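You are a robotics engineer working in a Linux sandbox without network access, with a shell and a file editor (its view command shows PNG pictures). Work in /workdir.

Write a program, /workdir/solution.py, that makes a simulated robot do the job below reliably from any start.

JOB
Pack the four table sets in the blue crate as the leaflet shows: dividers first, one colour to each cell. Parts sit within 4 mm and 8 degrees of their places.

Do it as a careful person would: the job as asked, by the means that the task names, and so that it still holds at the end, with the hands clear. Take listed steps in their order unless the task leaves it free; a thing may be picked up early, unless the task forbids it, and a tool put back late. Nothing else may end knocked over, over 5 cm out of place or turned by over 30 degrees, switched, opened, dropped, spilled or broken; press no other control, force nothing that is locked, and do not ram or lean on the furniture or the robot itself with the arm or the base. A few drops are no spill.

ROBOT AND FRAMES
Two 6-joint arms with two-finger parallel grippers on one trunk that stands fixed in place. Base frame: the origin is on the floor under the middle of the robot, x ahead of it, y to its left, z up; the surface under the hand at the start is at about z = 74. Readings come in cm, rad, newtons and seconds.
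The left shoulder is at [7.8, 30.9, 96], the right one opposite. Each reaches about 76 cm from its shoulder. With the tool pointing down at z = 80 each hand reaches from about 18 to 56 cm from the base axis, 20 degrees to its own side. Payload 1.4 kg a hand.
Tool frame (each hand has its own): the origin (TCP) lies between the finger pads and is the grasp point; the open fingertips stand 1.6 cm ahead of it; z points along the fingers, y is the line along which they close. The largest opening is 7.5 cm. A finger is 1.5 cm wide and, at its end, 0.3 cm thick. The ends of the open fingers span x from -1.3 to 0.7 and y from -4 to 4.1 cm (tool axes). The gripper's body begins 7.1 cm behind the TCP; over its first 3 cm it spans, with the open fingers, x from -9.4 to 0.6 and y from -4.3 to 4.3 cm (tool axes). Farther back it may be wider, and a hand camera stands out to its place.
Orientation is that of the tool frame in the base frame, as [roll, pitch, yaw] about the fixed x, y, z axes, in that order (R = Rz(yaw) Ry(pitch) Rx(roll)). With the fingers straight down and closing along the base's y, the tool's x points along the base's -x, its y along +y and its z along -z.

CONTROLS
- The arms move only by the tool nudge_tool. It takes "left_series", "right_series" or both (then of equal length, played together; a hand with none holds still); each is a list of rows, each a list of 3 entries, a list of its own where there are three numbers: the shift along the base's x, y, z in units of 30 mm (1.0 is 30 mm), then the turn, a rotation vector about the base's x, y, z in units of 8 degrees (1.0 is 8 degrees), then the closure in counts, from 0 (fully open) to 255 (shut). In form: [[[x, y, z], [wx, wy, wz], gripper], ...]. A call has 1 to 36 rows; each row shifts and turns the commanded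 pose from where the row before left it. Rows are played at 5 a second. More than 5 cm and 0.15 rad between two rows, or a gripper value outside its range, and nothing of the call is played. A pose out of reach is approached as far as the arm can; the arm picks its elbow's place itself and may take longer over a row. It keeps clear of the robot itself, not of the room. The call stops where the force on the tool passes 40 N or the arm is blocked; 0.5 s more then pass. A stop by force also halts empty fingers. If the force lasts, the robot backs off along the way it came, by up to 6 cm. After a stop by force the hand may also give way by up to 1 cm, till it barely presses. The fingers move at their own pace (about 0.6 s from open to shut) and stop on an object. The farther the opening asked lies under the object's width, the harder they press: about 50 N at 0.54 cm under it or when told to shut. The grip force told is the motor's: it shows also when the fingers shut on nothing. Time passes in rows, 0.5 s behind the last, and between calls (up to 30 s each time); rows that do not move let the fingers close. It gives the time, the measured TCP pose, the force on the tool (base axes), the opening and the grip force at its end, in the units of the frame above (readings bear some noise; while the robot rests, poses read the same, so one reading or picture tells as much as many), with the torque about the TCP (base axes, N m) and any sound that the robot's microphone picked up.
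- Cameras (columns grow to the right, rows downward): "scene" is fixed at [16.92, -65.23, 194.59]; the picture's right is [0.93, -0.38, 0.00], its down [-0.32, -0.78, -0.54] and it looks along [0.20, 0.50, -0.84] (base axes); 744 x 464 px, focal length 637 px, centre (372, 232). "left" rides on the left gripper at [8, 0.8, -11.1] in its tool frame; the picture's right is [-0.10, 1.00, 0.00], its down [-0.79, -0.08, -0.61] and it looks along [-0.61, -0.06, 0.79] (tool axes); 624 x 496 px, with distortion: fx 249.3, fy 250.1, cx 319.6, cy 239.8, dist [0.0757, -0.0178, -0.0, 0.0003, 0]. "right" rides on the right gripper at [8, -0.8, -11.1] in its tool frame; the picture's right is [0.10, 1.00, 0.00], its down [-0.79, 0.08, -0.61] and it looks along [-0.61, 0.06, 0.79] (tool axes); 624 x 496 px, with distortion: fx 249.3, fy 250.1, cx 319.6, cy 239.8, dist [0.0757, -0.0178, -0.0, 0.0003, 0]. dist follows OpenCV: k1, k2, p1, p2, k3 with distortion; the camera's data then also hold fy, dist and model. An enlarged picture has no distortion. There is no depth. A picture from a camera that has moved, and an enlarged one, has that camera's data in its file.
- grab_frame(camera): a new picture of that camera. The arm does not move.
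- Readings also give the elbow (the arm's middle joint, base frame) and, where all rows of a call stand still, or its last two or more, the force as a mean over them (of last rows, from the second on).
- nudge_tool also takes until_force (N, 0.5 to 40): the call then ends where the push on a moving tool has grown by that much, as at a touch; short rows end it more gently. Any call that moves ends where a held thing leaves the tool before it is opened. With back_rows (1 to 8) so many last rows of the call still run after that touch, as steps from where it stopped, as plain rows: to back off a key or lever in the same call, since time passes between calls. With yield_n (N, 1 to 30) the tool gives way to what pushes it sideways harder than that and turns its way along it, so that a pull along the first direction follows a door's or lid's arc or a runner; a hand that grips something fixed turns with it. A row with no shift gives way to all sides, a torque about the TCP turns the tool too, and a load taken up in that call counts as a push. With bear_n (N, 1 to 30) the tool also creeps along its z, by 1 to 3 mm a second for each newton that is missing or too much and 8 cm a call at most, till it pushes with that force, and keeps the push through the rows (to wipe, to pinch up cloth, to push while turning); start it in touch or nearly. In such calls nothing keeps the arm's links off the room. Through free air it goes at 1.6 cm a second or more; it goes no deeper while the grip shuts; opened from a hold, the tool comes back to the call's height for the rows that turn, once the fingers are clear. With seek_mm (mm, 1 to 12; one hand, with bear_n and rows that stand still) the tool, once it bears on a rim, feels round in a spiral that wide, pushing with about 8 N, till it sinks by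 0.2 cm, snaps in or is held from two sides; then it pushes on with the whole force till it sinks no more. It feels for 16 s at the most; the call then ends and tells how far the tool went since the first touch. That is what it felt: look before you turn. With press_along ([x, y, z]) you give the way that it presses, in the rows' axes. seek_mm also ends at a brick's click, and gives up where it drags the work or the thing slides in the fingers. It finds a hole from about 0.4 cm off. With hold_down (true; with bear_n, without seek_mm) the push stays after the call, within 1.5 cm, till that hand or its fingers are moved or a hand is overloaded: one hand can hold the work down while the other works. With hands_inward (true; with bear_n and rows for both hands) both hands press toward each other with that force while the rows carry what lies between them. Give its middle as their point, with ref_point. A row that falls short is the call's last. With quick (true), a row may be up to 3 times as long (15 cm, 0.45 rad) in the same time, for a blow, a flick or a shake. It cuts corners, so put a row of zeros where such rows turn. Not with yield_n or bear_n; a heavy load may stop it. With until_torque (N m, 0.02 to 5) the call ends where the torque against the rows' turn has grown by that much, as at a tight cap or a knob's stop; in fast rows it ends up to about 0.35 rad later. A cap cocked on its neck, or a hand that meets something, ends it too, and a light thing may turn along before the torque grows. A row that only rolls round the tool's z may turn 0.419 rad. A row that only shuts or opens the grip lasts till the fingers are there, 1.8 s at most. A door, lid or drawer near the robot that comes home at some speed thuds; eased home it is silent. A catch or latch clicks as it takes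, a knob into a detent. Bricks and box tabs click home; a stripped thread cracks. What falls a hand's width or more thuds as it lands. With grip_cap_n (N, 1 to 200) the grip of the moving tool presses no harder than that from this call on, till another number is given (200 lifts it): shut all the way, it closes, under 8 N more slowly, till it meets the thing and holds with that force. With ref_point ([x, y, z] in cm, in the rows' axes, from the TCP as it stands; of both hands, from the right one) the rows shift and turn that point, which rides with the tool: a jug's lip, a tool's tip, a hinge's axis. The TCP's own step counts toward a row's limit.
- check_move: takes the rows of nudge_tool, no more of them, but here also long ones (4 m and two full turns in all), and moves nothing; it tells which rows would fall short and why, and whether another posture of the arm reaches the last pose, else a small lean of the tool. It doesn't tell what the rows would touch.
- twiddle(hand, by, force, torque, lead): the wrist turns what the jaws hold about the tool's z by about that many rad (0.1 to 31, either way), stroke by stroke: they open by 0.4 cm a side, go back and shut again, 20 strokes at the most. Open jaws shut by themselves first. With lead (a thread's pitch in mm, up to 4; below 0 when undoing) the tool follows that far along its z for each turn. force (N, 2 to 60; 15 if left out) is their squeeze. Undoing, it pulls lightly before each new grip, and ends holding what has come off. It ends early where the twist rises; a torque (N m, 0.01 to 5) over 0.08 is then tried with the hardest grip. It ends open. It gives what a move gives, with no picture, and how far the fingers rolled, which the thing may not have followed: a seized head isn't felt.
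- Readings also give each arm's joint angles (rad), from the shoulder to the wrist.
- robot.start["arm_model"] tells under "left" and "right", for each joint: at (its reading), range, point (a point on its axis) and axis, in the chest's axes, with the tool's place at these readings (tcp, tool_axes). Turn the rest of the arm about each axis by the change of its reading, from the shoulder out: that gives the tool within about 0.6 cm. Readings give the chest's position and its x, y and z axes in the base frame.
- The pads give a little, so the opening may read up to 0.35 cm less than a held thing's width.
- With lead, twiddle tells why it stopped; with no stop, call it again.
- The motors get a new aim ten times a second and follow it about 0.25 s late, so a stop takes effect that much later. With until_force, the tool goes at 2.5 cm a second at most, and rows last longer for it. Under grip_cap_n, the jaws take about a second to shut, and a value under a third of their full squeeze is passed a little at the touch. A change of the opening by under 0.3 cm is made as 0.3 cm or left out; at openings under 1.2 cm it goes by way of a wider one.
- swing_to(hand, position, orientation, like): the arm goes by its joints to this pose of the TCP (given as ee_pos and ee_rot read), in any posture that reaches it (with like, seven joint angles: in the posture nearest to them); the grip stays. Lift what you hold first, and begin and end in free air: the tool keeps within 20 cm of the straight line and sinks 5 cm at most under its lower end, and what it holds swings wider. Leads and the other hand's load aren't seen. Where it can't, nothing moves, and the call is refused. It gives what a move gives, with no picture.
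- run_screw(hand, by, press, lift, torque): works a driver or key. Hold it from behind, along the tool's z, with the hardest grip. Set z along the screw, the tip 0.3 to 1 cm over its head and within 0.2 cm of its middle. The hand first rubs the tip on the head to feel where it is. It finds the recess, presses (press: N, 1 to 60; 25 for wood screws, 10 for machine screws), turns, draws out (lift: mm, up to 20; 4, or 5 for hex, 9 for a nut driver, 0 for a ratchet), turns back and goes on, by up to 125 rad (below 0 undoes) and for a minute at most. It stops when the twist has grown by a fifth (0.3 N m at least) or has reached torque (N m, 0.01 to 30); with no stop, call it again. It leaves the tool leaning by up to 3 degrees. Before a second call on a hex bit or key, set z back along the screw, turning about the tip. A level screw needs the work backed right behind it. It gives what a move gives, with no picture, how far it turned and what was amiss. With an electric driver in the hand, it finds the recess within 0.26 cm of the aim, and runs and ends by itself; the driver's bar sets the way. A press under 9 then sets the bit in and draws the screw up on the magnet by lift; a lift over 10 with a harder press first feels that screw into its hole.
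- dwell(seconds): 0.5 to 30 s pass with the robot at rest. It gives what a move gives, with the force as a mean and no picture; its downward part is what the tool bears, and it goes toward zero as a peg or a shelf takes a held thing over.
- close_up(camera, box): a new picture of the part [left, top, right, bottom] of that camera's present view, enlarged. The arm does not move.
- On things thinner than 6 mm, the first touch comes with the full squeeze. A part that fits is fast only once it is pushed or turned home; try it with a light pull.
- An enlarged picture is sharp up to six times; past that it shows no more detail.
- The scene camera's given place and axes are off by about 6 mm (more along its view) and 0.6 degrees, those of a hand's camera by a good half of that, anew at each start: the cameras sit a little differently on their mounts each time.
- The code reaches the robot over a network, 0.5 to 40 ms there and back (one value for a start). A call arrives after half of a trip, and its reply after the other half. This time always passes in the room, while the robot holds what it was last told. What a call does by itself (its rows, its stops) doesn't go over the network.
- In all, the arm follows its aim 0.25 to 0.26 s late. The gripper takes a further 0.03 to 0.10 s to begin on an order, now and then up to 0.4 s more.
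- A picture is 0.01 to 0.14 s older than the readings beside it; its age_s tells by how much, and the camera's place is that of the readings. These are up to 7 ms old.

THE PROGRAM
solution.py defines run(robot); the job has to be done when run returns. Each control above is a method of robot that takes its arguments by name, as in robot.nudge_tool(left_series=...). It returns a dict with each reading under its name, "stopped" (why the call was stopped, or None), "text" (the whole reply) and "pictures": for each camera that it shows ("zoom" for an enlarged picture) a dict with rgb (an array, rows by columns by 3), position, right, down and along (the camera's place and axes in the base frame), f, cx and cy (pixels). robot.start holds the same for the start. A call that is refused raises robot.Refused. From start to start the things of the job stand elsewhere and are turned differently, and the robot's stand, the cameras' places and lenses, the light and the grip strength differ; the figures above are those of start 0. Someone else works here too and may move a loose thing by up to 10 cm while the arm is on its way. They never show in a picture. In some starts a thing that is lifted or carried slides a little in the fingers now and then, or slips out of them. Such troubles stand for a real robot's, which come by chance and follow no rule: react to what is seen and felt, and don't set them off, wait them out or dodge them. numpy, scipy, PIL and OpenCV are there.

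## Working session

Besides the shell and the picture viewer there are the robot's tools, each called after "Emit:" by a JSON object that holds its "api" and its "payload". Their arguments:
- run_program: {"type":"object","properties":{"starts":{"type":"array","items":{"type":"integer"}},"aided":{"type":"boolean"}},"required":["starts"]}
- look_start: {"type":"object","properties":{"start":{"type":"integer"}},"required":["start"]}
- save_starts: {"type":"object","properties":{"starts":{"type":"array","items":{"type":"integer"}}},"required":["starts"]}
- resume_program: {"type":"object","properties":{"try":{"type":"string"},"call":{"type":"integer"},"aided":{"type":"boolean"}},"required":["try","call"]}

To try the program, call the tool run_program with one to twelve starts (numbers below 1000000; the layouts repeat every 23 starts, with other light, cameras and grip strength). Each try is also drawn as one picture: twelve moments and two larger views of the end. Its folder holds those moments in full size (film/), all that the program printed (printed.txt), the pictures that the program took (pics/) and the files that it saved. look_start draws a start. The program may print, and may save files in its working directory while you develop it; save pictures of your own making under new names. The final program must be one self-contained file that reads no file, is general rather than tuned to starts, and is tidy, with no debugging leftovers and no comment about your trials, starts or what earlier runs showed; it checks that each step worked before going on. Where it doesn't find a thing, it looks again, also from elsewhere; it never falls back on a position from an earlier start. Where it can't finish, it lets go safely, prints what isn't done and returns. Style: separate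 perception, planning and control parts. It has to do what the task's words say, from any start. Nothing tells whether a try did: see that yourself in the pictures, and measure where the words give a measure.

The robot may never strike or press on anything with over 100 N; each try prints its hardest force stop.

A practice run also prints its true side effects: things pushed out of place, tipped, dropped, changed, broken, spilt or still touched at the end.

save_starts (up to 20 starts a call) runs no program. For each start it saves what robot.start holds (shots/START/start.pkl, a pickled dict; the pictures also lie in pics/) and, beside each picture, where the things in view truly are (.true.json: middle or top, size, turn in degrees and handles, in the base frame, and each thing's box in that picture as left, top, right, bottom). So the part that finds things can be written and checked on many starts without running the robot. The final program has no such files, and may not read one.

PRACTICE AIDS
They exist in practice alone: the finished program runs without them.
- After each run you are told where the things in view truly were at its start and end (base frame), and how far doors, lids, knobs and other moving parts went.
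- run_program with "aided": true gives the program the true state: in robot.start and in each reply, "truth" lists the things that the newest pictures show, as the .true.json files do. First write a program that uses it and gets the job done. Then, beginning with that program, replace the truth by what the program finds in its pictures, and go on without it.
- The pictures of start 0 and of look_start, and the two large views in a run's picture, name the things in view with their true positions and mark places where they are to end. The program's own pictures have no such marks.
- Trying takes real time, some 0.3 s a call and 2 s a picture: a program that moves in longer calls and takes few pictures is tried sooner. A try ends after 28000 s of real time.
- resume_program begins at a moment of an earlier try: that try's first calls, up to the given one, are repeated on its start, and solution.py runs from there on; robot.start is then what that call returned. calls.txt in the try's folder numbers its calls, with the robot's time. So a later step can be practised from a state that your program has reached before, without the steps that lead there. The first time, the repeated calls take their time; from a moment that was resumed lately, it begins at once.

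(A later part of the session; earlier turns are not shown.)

```bash
cd /workdir && cat src/c_perception.py
```

```text
# ======================================================================================================
# PERCEPTION
# ======================================================================================================

RANDOM = np.random.default_rng(1)
PROFILE_STEP = 0.5


def colour_share(rgb, colour):
    """How surely pixels have a colour, from 0 to 1."""
    red, green, blue = np.moveaxis(rgb + 10, -1, 0)
    if colour == 'green':
        return np.minimum(ramp(red / green, 0.93, 0.84), ramp(blue / green, 1.15, 1.04))
    if colour == 'blue':
        return np.minimum.reduce([ramp(red / blue, 0.72, 0.6), ramp(red / green, 0.9, 0.82),
                                  ramp(green / blue, 0.9, 0.8)])
    if colour == 'yellow':
        return np.minimum.reduce([ramp(blue / green, 0.7, 0.55), ramp(green / red, 0.58, 0.68),
                                  ramp(green / red, 1.1, 1.0)])
    if colour == 'red':
        return np.minimum(ramp(green / red, 0.6, 0.48), ramp(blue / red, 0.7, 0.55))
    grey = np.minimum.reduce([ramp(red / green, 1.24, 1.14), ramp(red / green, 0.8, 0.88),
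                              ramp(blue / green, 0.7, 0.8)])
    if colour == 'white':
        return np.minimum.reduce([grey, ramp(blue / green, 1.45, 1.3), ramp(green, 35, 55)])
    return ramp(green, 130, 100)


def brightness(rgb):
    return rgb.mean(axis=-1) + 25


def ochre(rgb):
    return (rgb[..., 1] - rgb[..., 2]) / brightness(rgb)


class View:
    """A picture without distortion, with its camera's name and pose, and the arms' triangles in its axes."""

    def __init__(self, camera, picture, pose, robot):
        self.camera, self.pose, self.robot = camera, pose, robot
        self.rgb = np.asarray(picture['rgb'], np.float32)
        self.focal = picture['f']
        self.centre = np.array([picture['cx'], picture['cy']], float)
        self.size = np.array(self.rgb.shape[1::-1])

    def project(self, points):
        return points[..., :2] / np.maximum(points[..., 2:], 0.5) * self.focal + self.centre

    def rays(self, pixels):
        return np.column_stack([(pixels - self.centre) / self.focal, np.ones(len(pixels))])

    def contains(self, points, margin=4):
        pixels = self.project(points)
        return (points[..., 2] > 2) & ((pixels > margin) & (pixels < self.size - 1 - margin)).all(axis=-1)

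    @staticmethod
    def sample(image, pixels):
        pixels = np.clip(pixels, -1e4, 1e4).astype(np.float32)
        return cv2.remap(image, pixels, None, cv2.INTER_LINEAR, borderMode=cv2.BORDER_REPLICATE)

    def mask_of(self, triangles):
        """The pixels that triangles cover."""
        mask = np.zeros(self.rgb.shape[:2], np.uint8)
        for triangle in self.project(triangles[(triangles[..., 2] > 0.5).all(axis=1)]):
            cv2.fillConvexPoly(mask, triangle.round().astype(np.int32), 1)
        return cv2.dilate(mask, np.ones((3, 3), np.uint8)) > 0

    def nearness_of(self, triangles):
        """For each pixel, one over the depth of the highest triangle there."""
        triangles = triangles[(triangles[..., 2] > 0.5).all(axis=1)]
        triangles = triangles[np.argsort(triangles.mean(axis=1) @ self.pose[2, :3])]
        numbers = np.zeros(self.rgb.shape[:2], np.int32)
        for number, triangle in enumerate(self.project(triangles), 1):
            cv2.fillConvexPoly(numbers, triangle.round().astype(np.int32), number)
        planes = np.vstack([0 * Z, np.linalg.pinv(triangles).sum(axis=2)])[numbers.ravel()]
        return (planes * self.rays(np.argwhere(numbers >= 0)[:, ::-1])).sum(axis=1).reshape(numbers.shape)

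    def likeness(self, thing, distance):
        """For each pixel, how well it could show the thing's telling colour. The crate's covers what is in it."""
        smooth = cv2.GaussianBlur(self.rgb, (0, 0), 0.7)

        def disc(width):
            return cv2.getStructuringElement(cv2.MORPH_ELLIPSE, (int(width * self.focal / distance) + 2 | 1,) * 2)

        if thing.kind == 'crate':
            return cv2.morphologyEx(colour_share(smooth, thing.colour), cv2.MORPH_CLOSE, np.ones_like(disc(9)))
        if thing.colour != 'white':
            return colour_share(smooth, thing.colour)
        if thing.painted:
            ridges = ramp(cv2.morphologyEx(ochre(smooth), cv2.MORPH_TOPHAT, disc(0.9)), 0.04, 0.1)
            return cv2.dilate(ridges * ramp(smooth[..., 0] - smooth[..., 1], 0, 8), disc(0.3))
        light = np.log(brightness(smooth))
        return colour_share(smooth, 'white') * ramp(cv2.morphologyEx(light, cv2.MORPH_TOPHAT, disc(6)), 0.05, 0.25)


# ------------------------------------------------------------------------------------------------------
# Fitting an outline to the edges in a picture
# ------------------------------------------------------------------------------------------------------

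class Profiles:
    """The colours along the normals of an outline's points, and what they tell of edges; scale is in pixels per cm."""

    def __init__(self, view, pixels, across, scale, offsets):
        places = pixels[:, None] + offsets[:, None] * across[:, None]
        along = (across[:, ::-1] * (-1, 1) * np.maximum(0.16 * scale, 1.2)[:, None])[:, None]
        rgb = sum(view.sample(view.rgb, places + k * along) for k in np.linspace(-1, 1, 5)) / 5
        self.offsets, self.bead = offsets, BEAD_RADIUS * scale
        self.rgb = gaussian_filter1d(rgb, 1.0, axis=1)
        self.slope = gaussian_filter1d(rgb, 1.4, axis=1, order=1) / PROFILE_STEP / brightness(rgb)[..., None]

    def beside(self, values, distance):
        steps = np.rint(np.reshape(distance, (-1, 1)) / PROFILE_STEP).astype(int)
        return np.take_along_axis(values, np.clip(np.arange(len(self.offsets)) + steps, 0, len(self.offsets) - 1), 1)

    def sides(self, colour):
        """How surely a colour lies just inside and just outside of each offset."""
        share = colour_share(self.rgb, colour)
        return self.beside(share, -2), self.beside(share, 2.5)

    def edges(self, thing, looks):
        """Gives, per offset, how well an edge of a thing there fits, and that edge's exact offset."""
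        tests = {BORDER: self.border, SHADE: self.step_into_shade, GLAZE: self.glazed_edge,
                 BEAD: self.painted_bead if thing.painted else self.plain_bead}
        strength, match = sum((looks == look)[:, None] * np.array(tests[look](thing.colour)) for look in set(looks))
        before, after = self.beside(strength, -PROFILE_STEP), self.beside(strength, PROFILE_STEP)
        peaks = (strength > before) & (strength > after)
        fractions = peaks * (after - before) / np.maximum(4 * strength - 2 * (before + after), 1e-9)
        return peaks * match * strength / (strength + 0.04), self.offsets + PROFILE_STEP * fractions

    def border(self, colour):
        inside, outside = self.sides(colour)
        match = inside * (1 - (0.45 if colour == 'dark' else 1.0) * outside)
        if colour in DIVIDERS:
            # Over the crate, a divider's glossy side takes on so much blue that only the crate's own blue tells its end.
            inside, outside = self.sides('blue')
            match = np.maximum(match, 0.8 * outside * (1 - inside))
        return np.linalg.norm(self.slope, axis=2), match

    def step_into_shade(self, colour):
        return np.maximum(-self.slope.sum(axis=2) / 1.7, 0), np.maximum(*self.sides(colour))

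    def glazed_edge(self, colour):
        """Glaze mirrors its surroundings, so any clear edge may be the one."""
        inside, outside = self.sides(colour)
        return np.maximum(np.linalg.norm(self.slope, axis=2) - 0.035, 0), 0.65 + 0.35 * (inside - 0.6 * outside)

    def painted_bead(self, _colour):
        tint = ochre(self.rgb)
        core = sum(self.beside(tint, k * self.bead) for k in np.linspace(-1, 1, 7)) / 7
        flanks = self.beside(tint, -self.bead - 2), self.beside(tint, self.bead + 2)
        return np.maximum(core - sum(flanks) / 2, 0), ramp(core - np.maximum(*flanks), 0.01, 0.06)

    def plain_bead(self, colour):
        """Two edges that run on side by side, next to the vessel's smooth inside, which may lie in deep shade."""
        contrast = np.linalg.norm(gaussian_filter1d(self.slope, 0.8, axis=0), axis=2)
        both = np.sqrt(self.beside(contrast, -self.bead) * self.beside(contrast, self.bead))
        unrest = (self.beside(contrast, -2 * self.bead - 2) + self.beside(contrast, -3 * self.bead - 3)) / 2
        glaze = np.maximum(colour_share(self.rgb, colour), 0.6 * ramp(brightness(self.rgb), 50, 40))
        return np.maximum(both - unrest - 0.05, 0), self.beside(glaze, -self.bead - 2)


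def vote(evidence, offsets, jacobian, spread, tolerance):
    """The twist, among random ones, that puts the most outline points near fitting edges."""
    root, best = np.linalg.cholesky(spread), np.zeros((1, 6))
    for width in (1.2, 0.5, 0.25):
        reach = max(1.0, tolerance * width) / PROFILE_STEP
        near = gaussian_filter1d(maximum_filter1d(evidence, int(2 * reach) | 1, axis=1), reach / 2, axis=1)
        trials = np.concatenate([best, np.resize(best, (500, 6)) + width * RANDOM.standard_normal((500, 6))])
        places = np.rint((trials @ root.T @ jacobian.T - offsets[0]) / PROFILE_STEP).astype(int)
        scores = near[np.arange(len(near)), np.clip(places, 0, len(offsets) - 1)].mean(axis=1)
        best = trials[np.argsort(0.004 * (trials ** 2).sum(axis=1) - scores)[:10]]
    return root @ best[0]


# A fitted pose in the camera's axes. The edges alone ask for the twist that solves information @ twist = pull.
# Of count visible points the share quality lies on edges; surprise is the squared deviation from the expected pose.
Sighting = namedtuple('Sighting', 'pose information pull quality count surprise')


def visible_outline(view, thing, pose, blockers):
    outline = thing.outline(inverse(pose)[:3, 3])
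    points = apply(pose, outline.points)
    shown = view.contains(points)
    shown[shown] = ~behind(points[shown], blockers, 0.25)
    return part_of(outline, shown)


def colour_fill(view, thing, pose, blockers):
    """The share of a thing's visible part that has its colour."""
    points = apply(pose, thing.shape.surface_points(48))
    points = points[view.contains(points) & ~behind(points, blockers, 0.25)]
    return colour_share(view.sample(view.rgb, view.project(points)[None]), thing.colour).mean() if len(points) else 0.5


def fit_outline(view, thing, expected, spread, blockers, start=None):
    """Fits a thing's pose near the expected one, whose twist has the covariance spread. None if too little shows."""
    prior = np.zeros((7, 7))
    prior[:6, :6], prior[6, 6] = np.linalg.inv(spread), 1.0
    pose, doubt = (expected, spread) if start is None else (start, spread / 9)
    for step in range(5):
        points, normals, looks = visible_outline(view, thing, pose, blockers)
        if len(points) < 14:
            return None
        seen, across = apply(pose, points), normals @ pose[:2, :3].T
        scale = view.focal / (seen[:, 2] * np.linalg.norm(across, axis=1))
        jacobian = scale[:, None] * np.column_stack([normals, np.cross(points, normals)])
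        noise = np.hypot(0.5, 0.025 * scale)
        deviation = np.minimum(np.sqrt(((jacobian @ doubt) * jacobian).sum(axis=1) + 2 * noise ** 2), 16)
        reach = math.ceil(3 * deviation.max() + BEAD_RADIUS * scale.max() + 4)
        offsets = np.arange(-reach, reach + 0.1, PROFILE_STEP)
        evidence, exact = Profiles(view, view.project(seen), unit(across), scale, offsets).edges(thing, looks)
        if step < 2 and np.median(deviation / noise) > 2.5:
            pose = pose @ from_twist(vote(evidence, offsets, jacobian, doubt, np.median(deviation) / 2))
            rough = jacobian / np.median(deviation)
            doubt = np.linalg.inv(np.linalg.inv(doubt) + 25 * rough.T @ rough / len(points))
            continue

        weighed = evidence * np.exp(-0.5 * (offsets / (1.5 * deviation[:, None])) ** 2)
        chosen = np.arange(len(points)), weighed.argmax(axis=1)
        found, fitting = exact[chosen], ramp(evidence[chosen], 0.12, 0.35)
        # The seventh unknown lets the whole outline seem a little too wide or too narrow.
        design = np.column_stack([jacobian, np.hypot(0.25, 0.02 * scale)])
        so_far, change = np.append(twist_between(expected, pose), 0), np.zeros(7)
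        for width in (deviation, (deviation + noise) / 2, noise, noise):
            weights = fitting / noise ** 2 / (1 + ((found - design @ change) / (2 * width)) ** 2) ** 2
            normal, pull = design.T * weights @ design, design.T @ (weights * found)
            change = np.linalg.solve(normal + prior, pull - prior @ so_far)
        quality = np.mean(fitting * (abs(found - design @ change) < 2.5 * noise))
        information = normal[:6, :6] - np.outer(normal[:6, 6], normal[:6, 6]) / (normal[6, 6] + 1)
        pull = pull[:6] - normal[:6, 6] * pull[6] / (normal[6, 6] + 1) - information @ change[:6]
        pose, doubt = pose @ from_twist(change[:6]), np.linalg.inv(prior[:6, :6] + information / 30)
        if step and abs(design[:, :6] @ change[:6]).max() < 0.3:
            break
    twist = twist_between(expected, pose)
    return Sighting(pose, information, pull, quality, len(points), twist @ prior[:6, :6] @ twist)


# ------------------------------------------------------------------------------------------------------
# Searching a picture for a thing by its colour
# ------------------------------------------------------------------------------------------------------

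def poses_from_twists(twists):
    poses = np.tile(np.eye(4), (len(twists), 1, 1))
    poses[:, :3, :3], poses[:, :3, 3] = Rotation.from_rotvec(twists[:, 3:]).as_matrix(), twists[:, :3]
    return poses


def climb(rate, poses, spread, rounds=6, tries=60):
    """Improves the rating of each pose by ever smaller random twists. Gives the poses and ratings, the best first."""
    root, rows = np.linalg.cholesky(spread), np.arange(len(poses))
    for step in range(rounds):
        twists = 0.7 ** step * RANDOM.standard_normal((tries, 6)) @ root.T
        twists[0] = 0
        trials = poses[:, None] @ poses_from_twists(twists)
        scores = rate(trials.reshape(-1, 4, 4)).reshape(len(poses), -1)
        poses = trials[rows, scores.argmax(axis=1)]
    order = np.argsort(-scores.max(axis=1))
    return poses[order], scores.max(axis=1)[order]


class ColourSearch:
    """Rates poses in the camera's axes: the thing's colour should fill its outline and end there."""

    def __init__(self, view, thing, distance, hidden):
        self.view, self.shape = view, thing.shape
        self.probes = self.shape.rim_points(28) if thing.painted else self.shape.surface_points(48)
        self.corners = self.shape.corners[ConvexHull(self.shape.corners).vertices]
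        likeness = view.likeness(thing, distance)
        self.pixels = np.argwhere((likeness > 0.6) & ~hidden)[:, ::-1]
        self.map = cv2.GaussianBlur(np.where(hidden, 0.4, likeness).astype(np.float32), (0, 0), 1.0)
        self.map[[0, -1]] = self.map[:, [0, -1]] = 0.4

    def scores(self, poses):
        axes, origins = poses[:, :3, :3], poses[:, None, :3, 3]
        rays = unit(axes @ self.shape.middle + origins[:, 0])
        sideways = unit(np.cross(rays[:, None], circle(14)))
        extremes = self.corners[(sideways @ axes @ self.corners.T).argmax(axis=2)]
        outside = extremes @ axes.transpose(0, 2, 1) + origins + 0.7 * sideways
        inside = self.probes @ axes.transpose(0, 2, 1) + origins
        filled, spilt = (self.view.sample(self.map, self.view.project(points)).mean(axis=1)
                         for points in (inside, outside))
        return filled - 0.6 * spilt

    def near(self, expected, spread):
        """Likely poses within the spread about an expected one, the best first."""
        poses = expected @ poses_from_twists(RANDOM.multivariate_normal(np.zeros(6), spread, 1000))
        return climb(self.scores, poses[np.argsort(-self.scores(poses))[:10]], spread / 4)[0]

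    def standing(self, camera, height, yaws):
        """Likely poses of the thing, standing at a height and turned within a range of yaws."""
        if len(self.pixels) < 20:
            return []
        count = 4000
        rays = self.view.rays(RANDOM.choice(self.pixels, count)) @ camera[:3, :3].T
        poses = spun(RANDOM.uniform(*yaws, count)) @ shift(z=height)
        probes = np.einsum('nij,nj->ni', poses[:, :3, :3], RANDOM.choice(self.probes, count)) + poses[:, :3, 3]
        depths = (probes[:, 2] - camera[2, 3]) / np.minimum(rays[:, 2], -0.05)
        poses[:, :2, 3] += (camera[:3, 3] + depths[:, None] * rays - probes)[:, :2]
        poses = inverse(camera) @ poses[on_table(poses[:, :3, 3]) & (unit(rays)[:, 2] < -0.4)]
        if not len(poses):
            return []
        poses = apart(poses[np.argsort(-self.scores(poses))], 1.5, 12)
        spread = resting_spread(np.eye(4), 0.15 * self.shape.radius, min(0.12, (yaws[1] - yaws[0]) / 8))
        poses, scores = climb(self.scores, poses, spread, 8)
        return apart(poses[scores > 0.5], 3.0, 5)


class Traces:
    """The colour and the edges in a picture that could be a thing's, and that no known thing accounts for."""

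    def __init__(self, view, thing, known, centre):
        self.view, self.from_room = view, inverse(view.pose).astype(np.float32)
        distance = np.linalg.norm(view.pose[:3, 3] - centre)
        scale = view.focal / distance
        brush = np.ones((int(0.4 * scale) + 1 | 1,) * 2, np.uint8)
        share, likeness = colour_share(cv2.GaussianBlur(view.rgb, (0, 0), 0.7), thing.colour), view.likeness(thing, distance)
        bodies = {other: apply(self.from_room @ other.pose, other.shape.triangles) for other in known}
        nearness = view.nearness_of(np.concatenate([view.robot, *bodies.values()])).astype(np.float32)
        alike = view.mask_of(np.concatenate([view.robot] + [bodies[other] for other in known if other.colour == thing.colour]))
        colour = cv2.GaussianBlur(0.6 * (share - 1) + ~alike * (0.2 * share if thing.painted else likeness), (0, 0), 0.1 * scale)

        fresh = (~view.mask_of(view.robot)).astype(np.uint8)
        for other in known:
            points = apply(self.from_room @ other.pose, other.shape.outline(apply(inverse(other.pose), view.pose[:3, 3])).points)
            shown = points[:, 2] * view.sample(nearness, view.project(points)[None])[0] < 1 + 2 / distance
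            for pixel in view.project(points[shown]).round().astype(int).tolist():
                cv2.circle(fresh, pixel, round(0.25 * scale), 0, -1)
        light = cv2.GaussianBlur(np.log(view.rgb + 25), (0, 0), max(0.8, 0.06 * scale))
        # Squared as a complex number, a gradient tells an edge's direction whichever side is the brighter.
        edges = ((np.gradient(light, axis=1) + 1j * np.gradient(light, axis=0)) ** 2).mean(axis=2)
        edges *= cv2.erode(fresh, brush) * cv2.dilate(likeness, brush) / (abs(edges) + 0.04 ** 2)
        edges = cv2.GaussianBlur(np.dstack([edges.real, edges.imag]), (0, 0), 0.2 * scale)
        self.maps = np.dstack([nearness, colour, edges]).astype(np.float32)
        self.maps[[0, -1]] = self.maps[:, [0, -1]] = 0

    def at(self, points):
        """For rows of points in the room: their pixels, and the colour and edges there unless they are hidden."""
        seen = points @ self.from_room[:3, :3].T + self.from_room[:3, 3]
        pixels = self.view.project(seen)
        maps = self.view.sample(self.maps, pixels)
        return pixels, maps[..., 1:] * ((seen[..., 2:] - 0.7) * maps[..., :1] < 1)


class LooseSearch:
    """Rates poses in the room of a thing that may lie anyhow, by its traces in several pictures."""

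    def __init__(self, views, thing, known, centre):
        self.traces = [Traces(view, thing, known, centre) for view in views]
        self.shape, self.centre, self.brim = thing.shape, centre, len(BRIMS[thing.kind])
        self.points = np.vstack([BRIMS[thing.kind], thing.shape.surface_points(24)])

    def scores(self, poses):
        points = (self.points @ poses[:, :3, :3].transpose(0, 2, 1) + poses[:, None, :3, 3]).astype(np.float32)
        overturned = isinstance(self.shape, Vessel) & (poses[:, 2, 2] < -0.3)
        total = np.minimum(points[..., 2].min(axis=1) - TABLE_Z, 0) - overturned
        for traces in self.traces:
            pixels, signs = traces.at(points)
            brim, (_, real, imaginary) = pixels[:, :self.brim], np.moveaxis(signs[:, :self.brim], 2, 0)
            x, y = np.moveaxis(np.roll(brim, 1, axis=1) - np.roll(brim, -1, axis=1), 2, 0)
            along = ((y * y - x * x) * real - 2 * x * y * imaginary) / (x * x + y * y + 1)
            total += 2 * np.maximum(along, 0).mean(axis=1) + signs[:, self.brim:, 0].mean(axis=1)
        return total / len(self.traces)

    def seeds(self):
        """Points in the room at which the most pictures show edges."""
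        points = RANDOM.uniform((-22, -22, 0), (22, 22, 9), (800, 500, 3)) + (*self.centre[:2], TABLE_Z)
        strength = sum(np.log(np.linalg.norm(traces.at(points)[1][..., 1:], axis=2) + 0.1) for traces in self.traces)
        return points.reshape(-1, 3)[np.argsort(-strength.ravel())[:1000]]

    def candidates(self, attitudes):
        """Likely poses, the best first. Half of the tries start from given attitudes, turned about the vertical."""
        seeds, starts, count = self.seeds(), [], 8000
        for batch in range(6):
            poses = poses_from_twists(np.pad(Rotation.random(count, RANDOM).as_rotvec(), ((0, 0), (3, 0))))
            if batch % 2:
                poses = spun(RANDOM.uniform(-math.pi, math.pi, count)) @ RANDOM.choice(attitudes, count)
            anchors = np.einsum('nij,nj->ni', poses[:, :3, :3], RANDOM.choice(self.points[:self.brim], count))
            poses[:, :3, 3] = RANDOM.choice(seeds, count) - anchors
            starts.extend(poses[np.argsort(-self.scores(poses))[:25]])
        poses, _ = climb(self.scores, np.array(starts), loose_spread(self.shape, 0.5), 5, 40)
        poses, scores = climb(self.scores, apart(poses, 0.7, 30), loose_spread(self.shape, 0.35), 8)
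        return apart(poses[scores > 0.1], 1.0, 8)


def spun(yaws):
    return poses_from_twists(np.outer(yaws, (0, 0, 0, 0, 0, 1)))


def on_table(points):
    return (points[..., 0] > 15) & (points[..., 0] < 75) & (abs(points[..., 1]) < 90)


def apart(poses, distance, count):
    """The first poses that keep a distance from each other."""
    chosen = []
    while len(poses) and len(chosen) < count:
        chosen.append(poses[0])
        poses = poses[np.linalg.norm(poses[:, :3, 3] - poses[0, :3, 3], axis=1) > distance]
    return np.array(chosen)


def spread_of(shifts, turns, about=np.eye(4)):
    """The covariance of a twist, from the deviations along and about the axes of the frame `about`."""
    root = adjoint(about) * np.concatenate([np.broadcast_to(shifts, 3), np.broadcast_to(turns, 3)])
    return root @ root.T + 1e-10 * np.eye(6)


def resting_spread(pose, slide, spin, rise=0.02, tip=0.002):
    """The spread of a thing that rests on a level surface."""
    return spread_of((slide, slide, rise), (tip, tip, spin), inverse(moved(pose, -pose[:3, 3])))


def loose_spread(shape, size):
    """The spread of a thing whose every point may be off by some size."""
    sides = np.ptp(shape.corners, axis=0)
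    turns = 3 * size / np.sqrt(sides @ sides - sides ** 2) * (1, 1, not isinstance(shape, Vessel))
    return spread_of(size, turns, shift(*shape.middle))


def adjoint(pose):
    """Turns a twist of a frame into the twist of its parent that moves the frame alike."""
    matrix = np.zeros((6, 6))
    matrix[:3, :3] = matrix[3:, 3:] = pose[:3, :3]
    matrix[:3, 3:] = np.cross(pose[:3, 3], pose[:3, :3].T).T
    return matrix
```

```bash
cd /workdir && cat src/d_world.py
```

```text
# ------------------------------------------------------------------------------------------------------
# Tracking: one Kalman filter over the things, the cameras' mounts and the arms' errors
# ------------------------------------------------------------------------------------------------------

class Frame:
    """Something whose pose in its parent's axes is estimated. Without a parent it stands in the room."""

    def __init__(self, local=np.eye(4), parent=None):
        self.local, self.parent = local, parent

    @property
    def pose(self):
        return self.local if self.parent is None else self.parent.pose @ self.local

    @property
    def estimate(self):
        return self.local

    def assume(self, estimate):
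        self.local = estimate

    def own_sensitivity(self):
        return np.eye(6)

    def correct(self, change):
        self.local = self.local @ from_twist(change)


class Thing(Frame):
    def __init__(self, kind, colour, shape=None):
        super().__init__()
        self.kind, self.colour = kind, colour
        self.shape = shape or SHAPES.get(kind) or DIVIDERS[colour]
        self.round = isinstance(self.shape, Vessel)
        self.painted = self.round and colour == 'white'
        self.grasp, self.conviction = None, math.inf

    @property
    def holder(self):
        return self.parent if isinstance(self.parent, Hand) else None

    @property
    def in_crate(self):
        return isinstance(self.parent, Thing)

    @property
    def upright(self):
        return tilt_of(self.pose) < 12 * DEG

    @property
    def middle(self):
        return apply(self.pose, self.shape.middle)

    @property
    def slack_pose(self):
        """The pose in which to take it. A spoon must be plumb to leave its pocket, and level to leave the table."""
        pose = self.pose
        if self.kind != 'spoon' or self.holder:
            return pose
        if not self.upright:
            return pose @ turn('z', math.atan(pose[2, 1] / pose[2, 0]) if abs(pose[2, 0]) > 0.85 else 0)
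        return shift(*apply(pose, 1.5 * Z) - 1.5 * Z) @ turn('z', math.atan2(pose[1, 0], pose[0, 0]))

    def outline(self, eye):
        """The edges by which it is told. The rim of a held cup lies in the hand's shadow, and is not enough."""
        outline = self.shape.outline(eye)
        return joined([outline, self.shape.silhouette(eye)]) if self.kind == 'cup' and self.holder else outline

    def __str__(self):
        return f'{self.colour} {self.kind}'


class OpenJaws(Shape):
    """The open fingers, by which a hand's camera sees how it sits on its mount."""

    def __init__(self):
        super().__init__([solid.corners + sign * FULL_GAP / 2 * Y
                          for sign, finger in FINGERS.items() for solid in finger.solids])

    def outline(self, eye):
        outline = super().outline(eye)
        return part_of(outline, (outline.points[:, ::2] > -4.2).all(axis=1))


class Hand:
    """The true tool. Each joint is off its reading by an offset, its gearing, sag, play and a slow drift."""
    DEVIATIONS = np.array([[0.03] * 6, [0.005] * 6, [0, 0.002, 0.004, 0.012, 0.012, 0], [0.002] * 6, [0.002] * 6])

    def __init__(self, name):
        self.name, self.parent = name, Frame()
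        self.errors = np.zeros(self.DEVIATIONS.shape)
        self.errors[3] = -0.0013
        self.reading, self.play, self.gap, self.grip_force = None, np.zeros(6), FULL_GAP, 0.0
        self.local = None

    @property
    def pose(self):
        return self.parent.local @ self.local

    @property
    def empty(self):
        """Whether the fingers are shut on nothing."""
        return self.gap < 0.08

    def causes(self, q):
        return np.array([np.ones(6), q - (0, 0.5, 1.5, 1, 1.57, 0), gravity_torques(self.name, q) - (0, 9, 5, 0, 0, 0),
                         self.play, np.ones(6)])

    def excess(self, q):
        """How far the true joints lie beyond their readings."""
        return (self.errors * self.causes(q)).sum(axis=0)

    @property
    def estimate(self):
        return self.errors

    def assume(self, estimate):
        self.errors = estimate
        self.local = tool_at(self.name, self.reading + self.excess(self.reading))

    def correct(self, change):
        self.assume(self.errors + change.reshape(self.errors.shape))

    def own_sensitivity(self):
        return np.tile(tool_jacobian(self.name, self.reading), len(self.errors)) * self.causes(self.reading).ravel()

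    def rates(self, point):
        """How a point that rides with the tool moves through the room for a turn of each joint."""
        return self.pose[:3, :3] @ adjoint(shift(*-point))[:3] @ tool_jacobian(self.name, self.reading)

    def reading_for(self, pose):
        """The joint readings at which the tool truly has a pose."""
        q = joints_for(self.name, inverse(self.parent.local) @ pose)
        return q - self.excess(q - self.errors[0])

    def head(self, tool, gap, fingers=FINGERS):
        """The two fingers, the palm and the camera for a pose of the tool, as (pose, shape) pairs."""
        return ([(tool @ shift(y=sign * gap / 2), shape) for sign, shape in fingers.items()]
                + [(tool, PALM), (tool, HAND_CAMERA[self.name])])

    def bodies(self, q, gap, fingers=FINGERS):
        """The arm's head and its three links at the readings q."""
        *links, tool = (self.parent.local @ frame for frame in link_frames(self.name, q + self.excess(q)))
        return self.head(tool, gap, fingers) + list(zip(links, ARM_LINKS))


class Tracker:
    MODEL_ERROR = spread_of(0.025, 0.002)

    def __init__(self):
        self.blocks, self.covariance = {}, np.zeros((0, 0))

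    def restart(self, frame, spread):
        """Forgets what was known of a frame's errors."""
        if frame not in self.blocks:
            self.blocks[frame] = slice(len(self.covariance), len(self.covariance) + len(spread))
            self.covariance = np.pad(self.covariance, (0, len(spread)))
        self.covariance[self.blocks[frame]] = self.covariance[:, self.blocks[frame]] = 0
        self.loosen(frame, spread)

    def loosen(self, frame, spread):
        self.covariance[self.blocks[frame], self.blocks[frame]] += spread

    def turn(self, frame, change):
        """Changes a frame's pose, and keeps what is known of its errors."""
        frame.local, block, matrix = frame.local @ change, self.blocks[frame], adjoint(inverse(change))
        self.covariance[block] = matrix @ self.covariance[block]
        self.covariance[:, block] = self.covariance[:, block] @ matrix.T

    def leave_behind(self, frame):
        """A frame that stays where another one is now, and takes over all that is known of that place."""
        place = Frame(frame.local, frame.parent)
        self.blocks[place] = self.blocks.pop(frame)
        return place

    def save(self):
        return self.covariance.copy(), dict(self.blocks), [frame.estimate for frame in self.blocks]

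    def restore(self, saved):
        self.covariance, self.blocks = saved[0].copy(), dict(saved[1])
        for frame, estimate in zip(self.blocks, saved[2]):
            frame.assume(estimate)

    def drift(self, hand, travel):
        """Lets a hand's drift wander as its joints travel."""
        kept = math.exp(-travel / 0.6)
        rows = np.arange(self.blocks[hand].stop - 6, self.blocks[hand].stop)
        self.covariance[rows] *= kept
        self.covariance[:, rows] *= kept
        self.covariance[rows, rows] += (1 - kept ** 2) * Hand.DEVIATIONS[-1] ** 2

    def sensitivity(self, frame):
        if frame.parent is None:
            matrix = np.zeros((6, len(self.covariance)))
        else:
            matrix = adjoint(inverse(frame.local)) @ self.sensitivity(frame.parent)
        matrix[:, self.blocks[frame]] += frame.own_sensitivity()
        return matrix

    def relation(self, origin, frame):
        """A frame's pose in another's axes, its spread, and its sensitivity to the filter's state."""
        pose = inverse(origin.pose) @ frame.pose
        matrix = self.sensitivity(frame) - adjoint(inverse(pose)) @ self.sensitivity(origin)
        return pose, matrix @ self.covariance @ matrix.T + self.MODEL_ERROR, matrix

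    def absorb(self, camera, thing, sighting):
        """Corrects all frames by a sighting; after a large correction, once more from there."""
        for _ in range(2):
            pose, spread, matrix = self.relation(camera, thing)
            damping = np.linalg.inv(np.eye(6) + sighting.information @ spread)
            lever = self.covariance @ matrix.T
            change = lever @ damping @ (sighting.information @ twist_between(pose, sighting.pose) + sighting.pull)
            for frame, block in self.blocks.items():
                frame.correct(change[block])
            if np.linalg.norm(matrix[:3] @ change) < 1.0:
                break
        self.covariance -= lever @ damping @ sighting.information @ lever.T
        self.covariance = (self.covariance + self.covariance.T) / 2


Find = namedtuple('Find', 'support kind colour pose fallen')


class World:
    """What is known of the robot and of the things on the table."""
    GOOD, SURE, SURPRISE = 0.55, 0.82, 30

    def __init__(self, start):
        self.tracker, self.things, self.crate = Tracker(), [], Thing('crate', 'blue')
        self.mishaps = []
        self.hands = {name: Hand(name) for name in HANDS}
        for hand in self.hands.values():
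            self.tracker.restart(hand.parent, spread_of(0.2, (0.008, 0.008, 0.001), shift(*arm_base(hand.name))))
            self.tracker.restart(hand, np.diag(Hand.DEVIATIONS.ravel() ** 2))
        self.read(start)
        self.cameras = {}
        for name, picture in start['pictures'].items():
            pose, hand = shift(*picture['position']), self.hands.get(name)
            axes = np.column_stack([picture[axis] for axis in ('right', 'down', 'along')])
            pose[:3, :3] = Rotation.from_matrix(axes).as_matrix()
            self.cameras[name] = Frame(inverse(tool_at(name, hand.reading)) @ pose if hand else pose, hand)
            self.tracker.restart(self.cameras[name], spread_of((0.35, 0.35, 0.6), 0.007) if hand
                                 else spread_of((0.7, 0.7, 1.3), 0.012))
        self.trays = Frame(), Frame()
        for carrier in (*self.trays, self.crate):
            self.tracker.restart(carrier, spread_of(0, 0))
        self.jaws = {name: Thing('jaws', 'dark', OpenJaws()) for name in HANDS}
        for name, jaws in self.jaws.items():
            jaws.parent = self.hands[name]
            self.tracker.restart(jaws, spread_of(0.04, 0.005))
        self.blank = self.tracker.save()

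    def forget(self):
        """Forgets all that pictures have told."""
        self.things = []
        self.tracker.restore(self.blank)

    def read(self, reply, commands=None):
        """Takes in the readings of a reply; the joints' commands tell on which side of their play they lie."""
        for name, hand in self.hands.items():
            pose = shift(*reply[f'{name}_ee_pos'])
            pose[:3, :3] = Rotation.from_euler('xyz', reply[f'{name}_ee_rot']).as_matrix()
            reading = np.delete(np.array(reply[f'{name}_joint angles'], float), 2)
            weights = np.repeat([1 / 0.01, 1 / 0.001], 3)
            rows = np.vstack([tool_jacobian(name, reading) * weights[:, None], np.eye(6) / 0.001])
            misfit = np.append(twist_between(tool_at(name, reading), pose) * weights, np.zeros(6))
            reading += np.linalg.lstsq(rows, misfit, rcond=None)[0]
            if commands:
                self.tracker.drift(hand, np.linalg.norm(reading - hand.reading))
                hand.play = np.clip((commands[hand] - reading) / (0.002, 0.01, 0.01, 0.008, 0.008, 0.008), -1, 1)
            hand.reading = reading
            hand.gap, hand.grip_force = reply[f'{name}_finger_gap'], reply[f'{name}_finger_force']
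            hand.assume(hand.errors)

    def put(self, thing, pose, spread, parent=None):
        """Believes a thing to be at a pose in the room from now on, and to move with a parent."""
        thing.parent, thing.local = parent, pose if parent is None else inverse(parent.pose) @ pose
        self.tracker.restart(thing, spread)
        if thing not in self.things:
            self.things.append(thing)

    def carrier_at(self, point):
        """What a thing that rests at a point moves with: the crate, or the tray on that side of it."""
        x, y, _ = apply(inverse(self.crate.pose), point)
        return self.crate if max(abs(x), abs(y)) < Crate.HALF else self.trays[int(y > 0)]

    def drag(self, carrier, point, vector, doubt):
        """Believes a tray or the crate to have been dragged at a point, by a vector give or take some doubt."""
        carrier.local = moved(carrier.local, vector)
        self.tracker.loosen(carrier, spread_of((doubt, doubt, 0), (0, 0, doubt / 20),
                                               inverse(carrier.local) @ shift(*point)))

    def unsettle(self):
        """Trusts what is known a little less, as is fitting after a surprise."""
        for hand in self.hands.values():
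            self.tracker.loosen(hand, np.diag((Hand.DEVIATIONS.ravel() / 8) ** 2))
        for carrier, side in zip((*self.trays, self.crate), (-1, 1, 0)):
            self.drag(carrier, self.crate.middle + 32 * side * Y, 0 * Z, 0.3)

    def shake(self, point):
        """Doubts where the parts stand that are near a point at which something has fallen."""
        for thing in self.things:
            if thing.round and not thing.holder and np.linalg.norm((thing.middle - point)[:2]) < 13:
                self.tracker.loosen(thing, resting_spread(thing.pose, 0.3, 0))

    def of_kind(self, kind, colour=None):
        return [thing for thing in self.things if thing.kind == kind and colour in (None, thing.colour)]

    def missing(self, wanted):
        """What is not known of the wanted numbers for each kind and colour."""
        return wanted - Counter((thing.kind, thing.colour) for thing in self.things)

    def load_of(self, hand):
        return next((thing for thing in self.things if thing.parent is hand), None)

    def other(self, hand):
        return next(other for other in self.hands.values() if other is not hand)

    def view(self, camera, picture):
        """A picture that was taken just now."""
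        bodies = [body for hand in self.hands.values() for body in hand.bodies(hand.reading, hand.gap, FINGER_COVERS)
                  if body[1] is not HAND_CAMERA.get(camera)]
        pose = self.cameras[camera].pose
        return View(camera, picture, pose, triangles_from(pose, bodies + [(np.eye(4), TRUNK)]))

    def blockers(self, view, thing, pose):
        """The triangles that may hide a thing at a pose, both in a camera's axes."""
        middle, bodies = apply(pose, thing.shape.middle), []
        for other in self.things:
            centre = apply(inverse(view.pose) @ other.pose, other.shape.middle)
            nearest = middle * np.clip(centre @ middle / (middle @ middle), 0, 1)
            if other is not thing and np.linalg.norm(centre - nearest) < other.shape.radius + thing.shape.radius:
                bodies.append((other.pose, other.shape))
        return np.concatenate([view.robot, triangles_from(view.pose, bodies)])

    def see_jaws(self, view):
        """Corrects a hand camera's mount by the open fingers in its picture."""
        jaws = self.jaws[view.camera]
        expected, spread, _ = self.tracker.relation(self.cameras[view.camera], jaws)
        sighting = fit_outline(view, jaws, expected, spread, np.zeros((0, 3, 3)))
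        if sighting and sighting.quality > self.GOOD:
            self.tracker.absorb(self.cameras[view.camera], jaws, sighting)
            view.pose = self.cameras[view.camera].pose

    def fit(self, view, thing, expected, spread):
        """Fits a thing near a pose in the camera's axes. None if too little of it shows."""
        if not view.contains(apply(expected, thing.shape.cloud[::10])).any():
            return None
        blockers = self.blockers(view, thing, expected)
        sighting, starts = fit_outline(view, thing, expected, spread, blockers), []
        if sighting is None:
            return None
        if sighting.quality < self.SURE and is_wide(spread):
            search = ColourSearch(view, thing, expected[2, 3], view.mask_of(view.robot))
            starts += list(search.near(expected, spread)[:6 if thing.kind == 'crate' else 1])
        if thing.kind == 'spoon' and thing.holder and spread[2, 2] > 0.05:
            # Along its handle, a spoon that has slid down looks much the same.
            starts += [expected @ shift(z=-slide) for slide in (0.6, 1.2, 1.8)]
        others = [fit_outline(view, thing, expected, spread, blockers, start) for start in starts]
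        return max([sighting, *filter(None, others)],
                   key=lambda fit: (fit.quality - 0.4) * fit.count - 0.1 * fit.surprise)

    def take_in(self, view, thing):
        """Corrects all estimates by a thing in a picture, if it shows there about where it is expected."""
        view.pose = self.cameras[view.camera].pose
        expected, spread, _ = self.tracker.relation(self.cameras[view.camera], thing)
        sighting = self.fit(view, thing, expected, spread)
        needed = self.SURE if thing is self.crate and is_wide(spread / 3) else self.GOOD
        if sighting and sighting.quality > needed and sighting.surprise < self.SURPRISE:
            self.tracker.absorb(self.cameras[view.camera], thing, sighting)
            view.pose = self.cameras[view.camera].pose

    def agreement(self, views, thing):
        """How many points of a thing's outline lie on edges, and how many should show, as it is now believed to be."""
        matched = shown = 0
        for view in views:
            view.pose = self.cameras[view.camera].pose
            sighting = self.fit(view, thing, inverse(view.pose) @ thing.pose, 3 * Tracker.MODEL_ERROR)
            if sighting:
                matched += sighting.count * sighting.quality * ramp(sighting.surprise, 40, 10)
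                shown += sighting.count
        return matched, shown

    def observe(self, views, thing):
        """Updates by a thing in pictures of one moment. It may have moved a little, if that fits better.

        True if it was found, False if not, None if no picture shows its place."""
        if thing.holder:
            slack = held_spread(thing, thing.local)
            creep = slack / 100
        elif not thing.upright:
            slack, creep = loose_spread(thing.shape, 0.4), loose_spread(thing.shape, 0.04)
        else:
            spin, wobble = SPIN_DOUBT[thing.kind], TIP_DOUBT[thing.kind]
            rise, tip = (0.4, 0.08) if thing.in_crate else (0.05, wobble)
            slack = resting_spread(thing.pose, 0.5, spin, rise, tip)
            creep = resting_spread(thing.pose, 0.05, spin / 10, 0, wobble / 3)
        before, best = self.tracker.save(), (-math.inf,)
        for share, first in itertools.product((0, 1), range(len(views))):
            self.tracker.restore(before)
            self.tracker.loosen(thing, slack if share else creep)
            for view in views[first:] + views[:first]:
                self.take_in(view, thing)
            matched, shown = self.agreement(views, thing)
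            score = matched - 0.4 * shown - share * (0.05 * shown + 5)
            if score > best[0]:
                best = score, self.tracker.save(), matched > self.GOOD * shown if shown else None
            if matched >= 0.85 * shown:
                break
        self.tracker.restore(best[1])
        return best[2]

    def candidates(self, view, thing):
        """Poses in the room at which a picture may show a thing standing, apart from the other known things."""
        known = [(other.pose, other.shape) for other in self.things if other not in (thing, self.crate)]
        hidden = view.mask_of(np.concatenate([view.robot, triangles_from(view.pose, known)]))
        search = ColourSearch(view, thing, 1.15 * (view.pose[2, 3] - TRAY_Z - 4), hidden)
        spread = resting_spread(np.eye(4), 0.5, SPIN_DOUBT[thing.kind], 0.1, 0.02)
        for pose in search.standing(view.pose, TRAY_Z, STANDING_YAWS[thing.kind]):
            sighting = fit_outline(view, thing, pose, spread, self.blockers(view, thing, pose))
            if sighting and sighting.quality > self.GOOD:
                yield stood_at(TRAY_Z, view.pose @ sighting.pose, view.pose[:3, 3])

    def support(self, views, thing, pose, freedom, spread):
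        """How well several pictures agree that a thing is near a pose, and the pose that they agree on.

        That one may differ from the given pose by freedom, and what each picture shows by spread."""
        information, pull, votes = np.linalg.inv(freedom), np.zeros(6), []
        for view in views:
            sighting = self.fit(view, thing, inverse(view.pose) @ pose, spread)
            if sighting is None:
                continue
            shown = sighting.count / len(thing.shape.outline(inverse(sighting.pose)[:3, 3]).points)
            filled = colour_fill(view, thing, sighting.pose, self.blockers(view, thing, sighting.pose))
            votes.append(shown * max(-0.3, min(sighting.quality - 0.015 * sighting.surprise, filled + 0.2) - 0.5))
            if votes[-1] > 0:
                weight = np.linalg.solve(np.eye(6) + sighting.information @ spread, sighting.information)
                information += weight
                pull += weight @ twist_between(pose, view.pose @ sighting.pose)
        return sum(votes) - 0.7 * max(votes + [0]), pose @ from_twist(np.linalg.solve(information, pull))

    def standing_finds(self, views, kind, colour):
        thing = Thing(kind, colour)
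        for pose in apart(np.array([pose for view in views for pose in self.candidates(view, thing)]), 0.7, 20):
            support, pose = self.support(views, thing, pose, resting_spread(pose, 1.0, SPIN_DOUBT[kind]),
                                         resting_spread(pose, 0.35, SPIN_DOUBT[kind], 0.25, 0.025))
            yield Find(support, kind, colour, pose, False)

    def fallen_finds(self, views, kind, colour, centre):
        thing = Thing(kind, colour)
        for pose in LooseSearch(views, thing, self.things, centre).candidates(ATTITUDES[kind]):
            for size in (0.3, 0.15, 0.15):
                spread = loose_spread(thing.shape, size)
                support, pose = self.support(views, thing, pose, 9 * spread, spread)
            yield Find(support - 0.15, kind, colour, pose, True)

    def discover(self, views, wanted, centre=None):
        """Adds missing parts that several pictures show standing on a tray, or else lying anyhow near a centre."""
        finds = []
        for kind, colour in self.missing(wanted):
            finds += self.standing_finds(views, kind, colour)
            if centre is not None:
                finds += self.fallen_finds(views, kind, colour, centre)
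        for support, kind, colour, pose, fallen in sorted(finds, key=lambda find: -find.support):
            thing, clash = Thing(kind, colour), mistakable if fallen else overlap
            if (support > 0.2 and self.missing(wanted)[kind, colour]
                    and not any(clash(thing, pose, other) for other in self.things)):
                standing = resting_spread(pose, 0.4, SPIN_DOUBT[kind], 0.05, TIP_DOUBT[kind])
                self.put(thing, pose, loose_spread(thing.shape, 0.25) if fallen else standing, self.carrier_at(pose[:3, 3]))
                thing.conviction = 2.0 if fallen and not thing.round else math.inf

    def reconsider(self, view, thing):
        """Weighs whether a part that has fallen is really the other way round, if a picture can tell."""
        pose = inverse(view.pose) @ thing.pose
        across, along, _ = abs(unit(inverse(pose)[:3, 3] - thing.shape.middle))
        if thing.conviction > 40 or (across > 0.5 if thing.kind == 'spoon' else along < 0.5):
            return
        reversal = REVERSALS[thing.kind]
        sightings = [self.fit(view, thing, option, loose_spread(thing.shape, 0.1)) for option in (pose, pose @ reversal)]
        if all(sightings):
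            misses, reversed_misses = ((1 - sighting.quality) * sighting.count + sighting.surprise / 4
                                       for sighting in sightings)
            thing.conviction += reversed_misses - misses
        if thing.conviction < 0:
            thing.conviction = 2 - thing.conviction
            self.tracker.turn(thing, reversal)

    def crate_candidates(self, view):
        """Poses in the room at which a picture may show the crate, turned as little as can be from how it stood."""
        search = ColourSearch(view, self.crate, view.pose[2, 3] - TABLE_Z, view.mask_of(view.robot))
        return [max((view.pose @ pose @ turn('z', quarter * 90 * DEG) for quarter in range(4)),
                    key=lambda turned: turned[:3, 0] @ self.crate.pose[:3, 0])
                for pose in search.standing(view.pose, TABLE_Z, STANDING_YAWS['crate'])]

    def discover_crate(self, view):
        """Finds the crate in a picture that shows most of it. True if that worked."""
        tip = 0.1 if view.camera in HANDS else 0.02
        for pose in self.crate_candidates(view):
            sighting = self.fit(view, self.crate, inverse(view.pose) @ pose, spread_of(2.5, (tip, tip, 0.07)))
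            if sighting and sighting.quality > self.SURE and sighting.count > 125:
                pose = stood_at(TABLE_Z, view.pose @ sighting.pose, view.pose[:3, 3])
                self.put(self.crate, pose, resting_spread(pose, 5.0, 0.1, 0.05))
                self.tracker.absorb(self.cameras[view.camera], self.crate, sighting)
                return self.observe([view], self.crate)
        return False


STANDING_YAWS = {'crate': (-45 * DEG, 45 * DEG), 'divider': (65 * DEG, 115 * DEG), 'spoon': (-10 * DEG, 10 * DEG),
                 'dish': (0, 0), 'bowl': (0, 0), 'cup': (0, 0)}
# How a part that has fallen tends to lie, and the turns after which it looks nearly the same.
ATTITUDES = {'divider': [turn('x', 90 * DEG)], 'spoon': [turn('y', 86 * DEG), turn('y', -90 * DEG)],
             **{kind: [turn('x', angle * DEG) for angle in (0, 15, side)]
                for kind, side in (('dish', 30), ('bowl', 50), ('cup', 86))}}
REVERSALS = {'divider': shift(z=4.2) @ turn('x', math.pi), 'spoon': turn('z', math.pi)}
SPIN_DOUBT = {'crate': 0.03, 'divider': 0.03, 'spoon': 0.1, 'dish': 0.002, 'bowl': 0.002, 'cup': 0.002}
TIP_DOUBT = {'crate': 0.001, 'divider': 0.03, 'spoon': 0.05, 'dish': 0.003, 'bowl': 0.003, 'cup': 0.003}
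# How a part that is let go settles off its aim: sideways, about the vertical, in height and in tilt.
SETTLING = {'divider': (0.04, 0.003, 0.02, 0.002), 'spoon': (0.06, 0.08, 0.02, 0.03), 'dish': (0.2, 0, 0.02, 0.002),
            'bowl': (0.2, 0, 0.03, 0.005), 'cup': (0.2, 0, 0.04, 0.015)}


def is_wide(spread):
    """Whether a pose is so doubtful that an outline may settle on the wrong edges."""
    return np.trace(spread[:3, :3]) > 0.6


def held_spread(thing, local):
    """How a thing may sit otherwise between the fingers. A flat one can only slide and turn along their pads."""
    side, twist = {'divider': (0.015, 0.002), 'spoon': (0.08, 0.03)}.get(thing.kind, (0.15, 0.08))
    return spread_of((0.4, side, 0.4), (twist, 0.08, min(twist, 0.04)), inverse(local) @ shift(z=0.7))


def triangles_from(camera, bodies):
    """The triangles of (pose, shape) pairs in a camera's axes."""
    return np.concatenate([np.zeros((0, 3, 3))]
                          + [apply(inverse(camera) @ pose, shape.triangles) for pose, shape in bodies])


def stood_at(height, pose, eye):
    """A seen pose, set upright and slid along its line of sight to a height."""
    ray = pose[:3, 3] - eye
    return shift(*eye + ray * (height - eye[2]) / ray[2]) @ turn('z', math.atan2(pose[1, 0], pose[0, 0]))


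def mistakable(thing, pose, other):
    """Whether a thing at a pose would have much of its brim where another part has its own."""
    if other.kind not in BRIMS:
        return False
    distances, _ = KDTree(apply(other.pose, BRIMS[other.kind])).query(apply(pose, BRIMS[thing.kind]))
    return np.median(distances) < 0.9


def overlap(thing, pose, other):
    """Whether a thing at a pose would stand where another one is."""
    def covers(shape, frame, point):
        return (abs(apply(inverse(frame), point)[:2]) < shape.corners[:, :2].max(axis=0) + 1.0).all()
    return covers(other.shape, other.pose, pose[:3, 3]) or covers(thing.shape, pose, other.pose[:3, 3])
```

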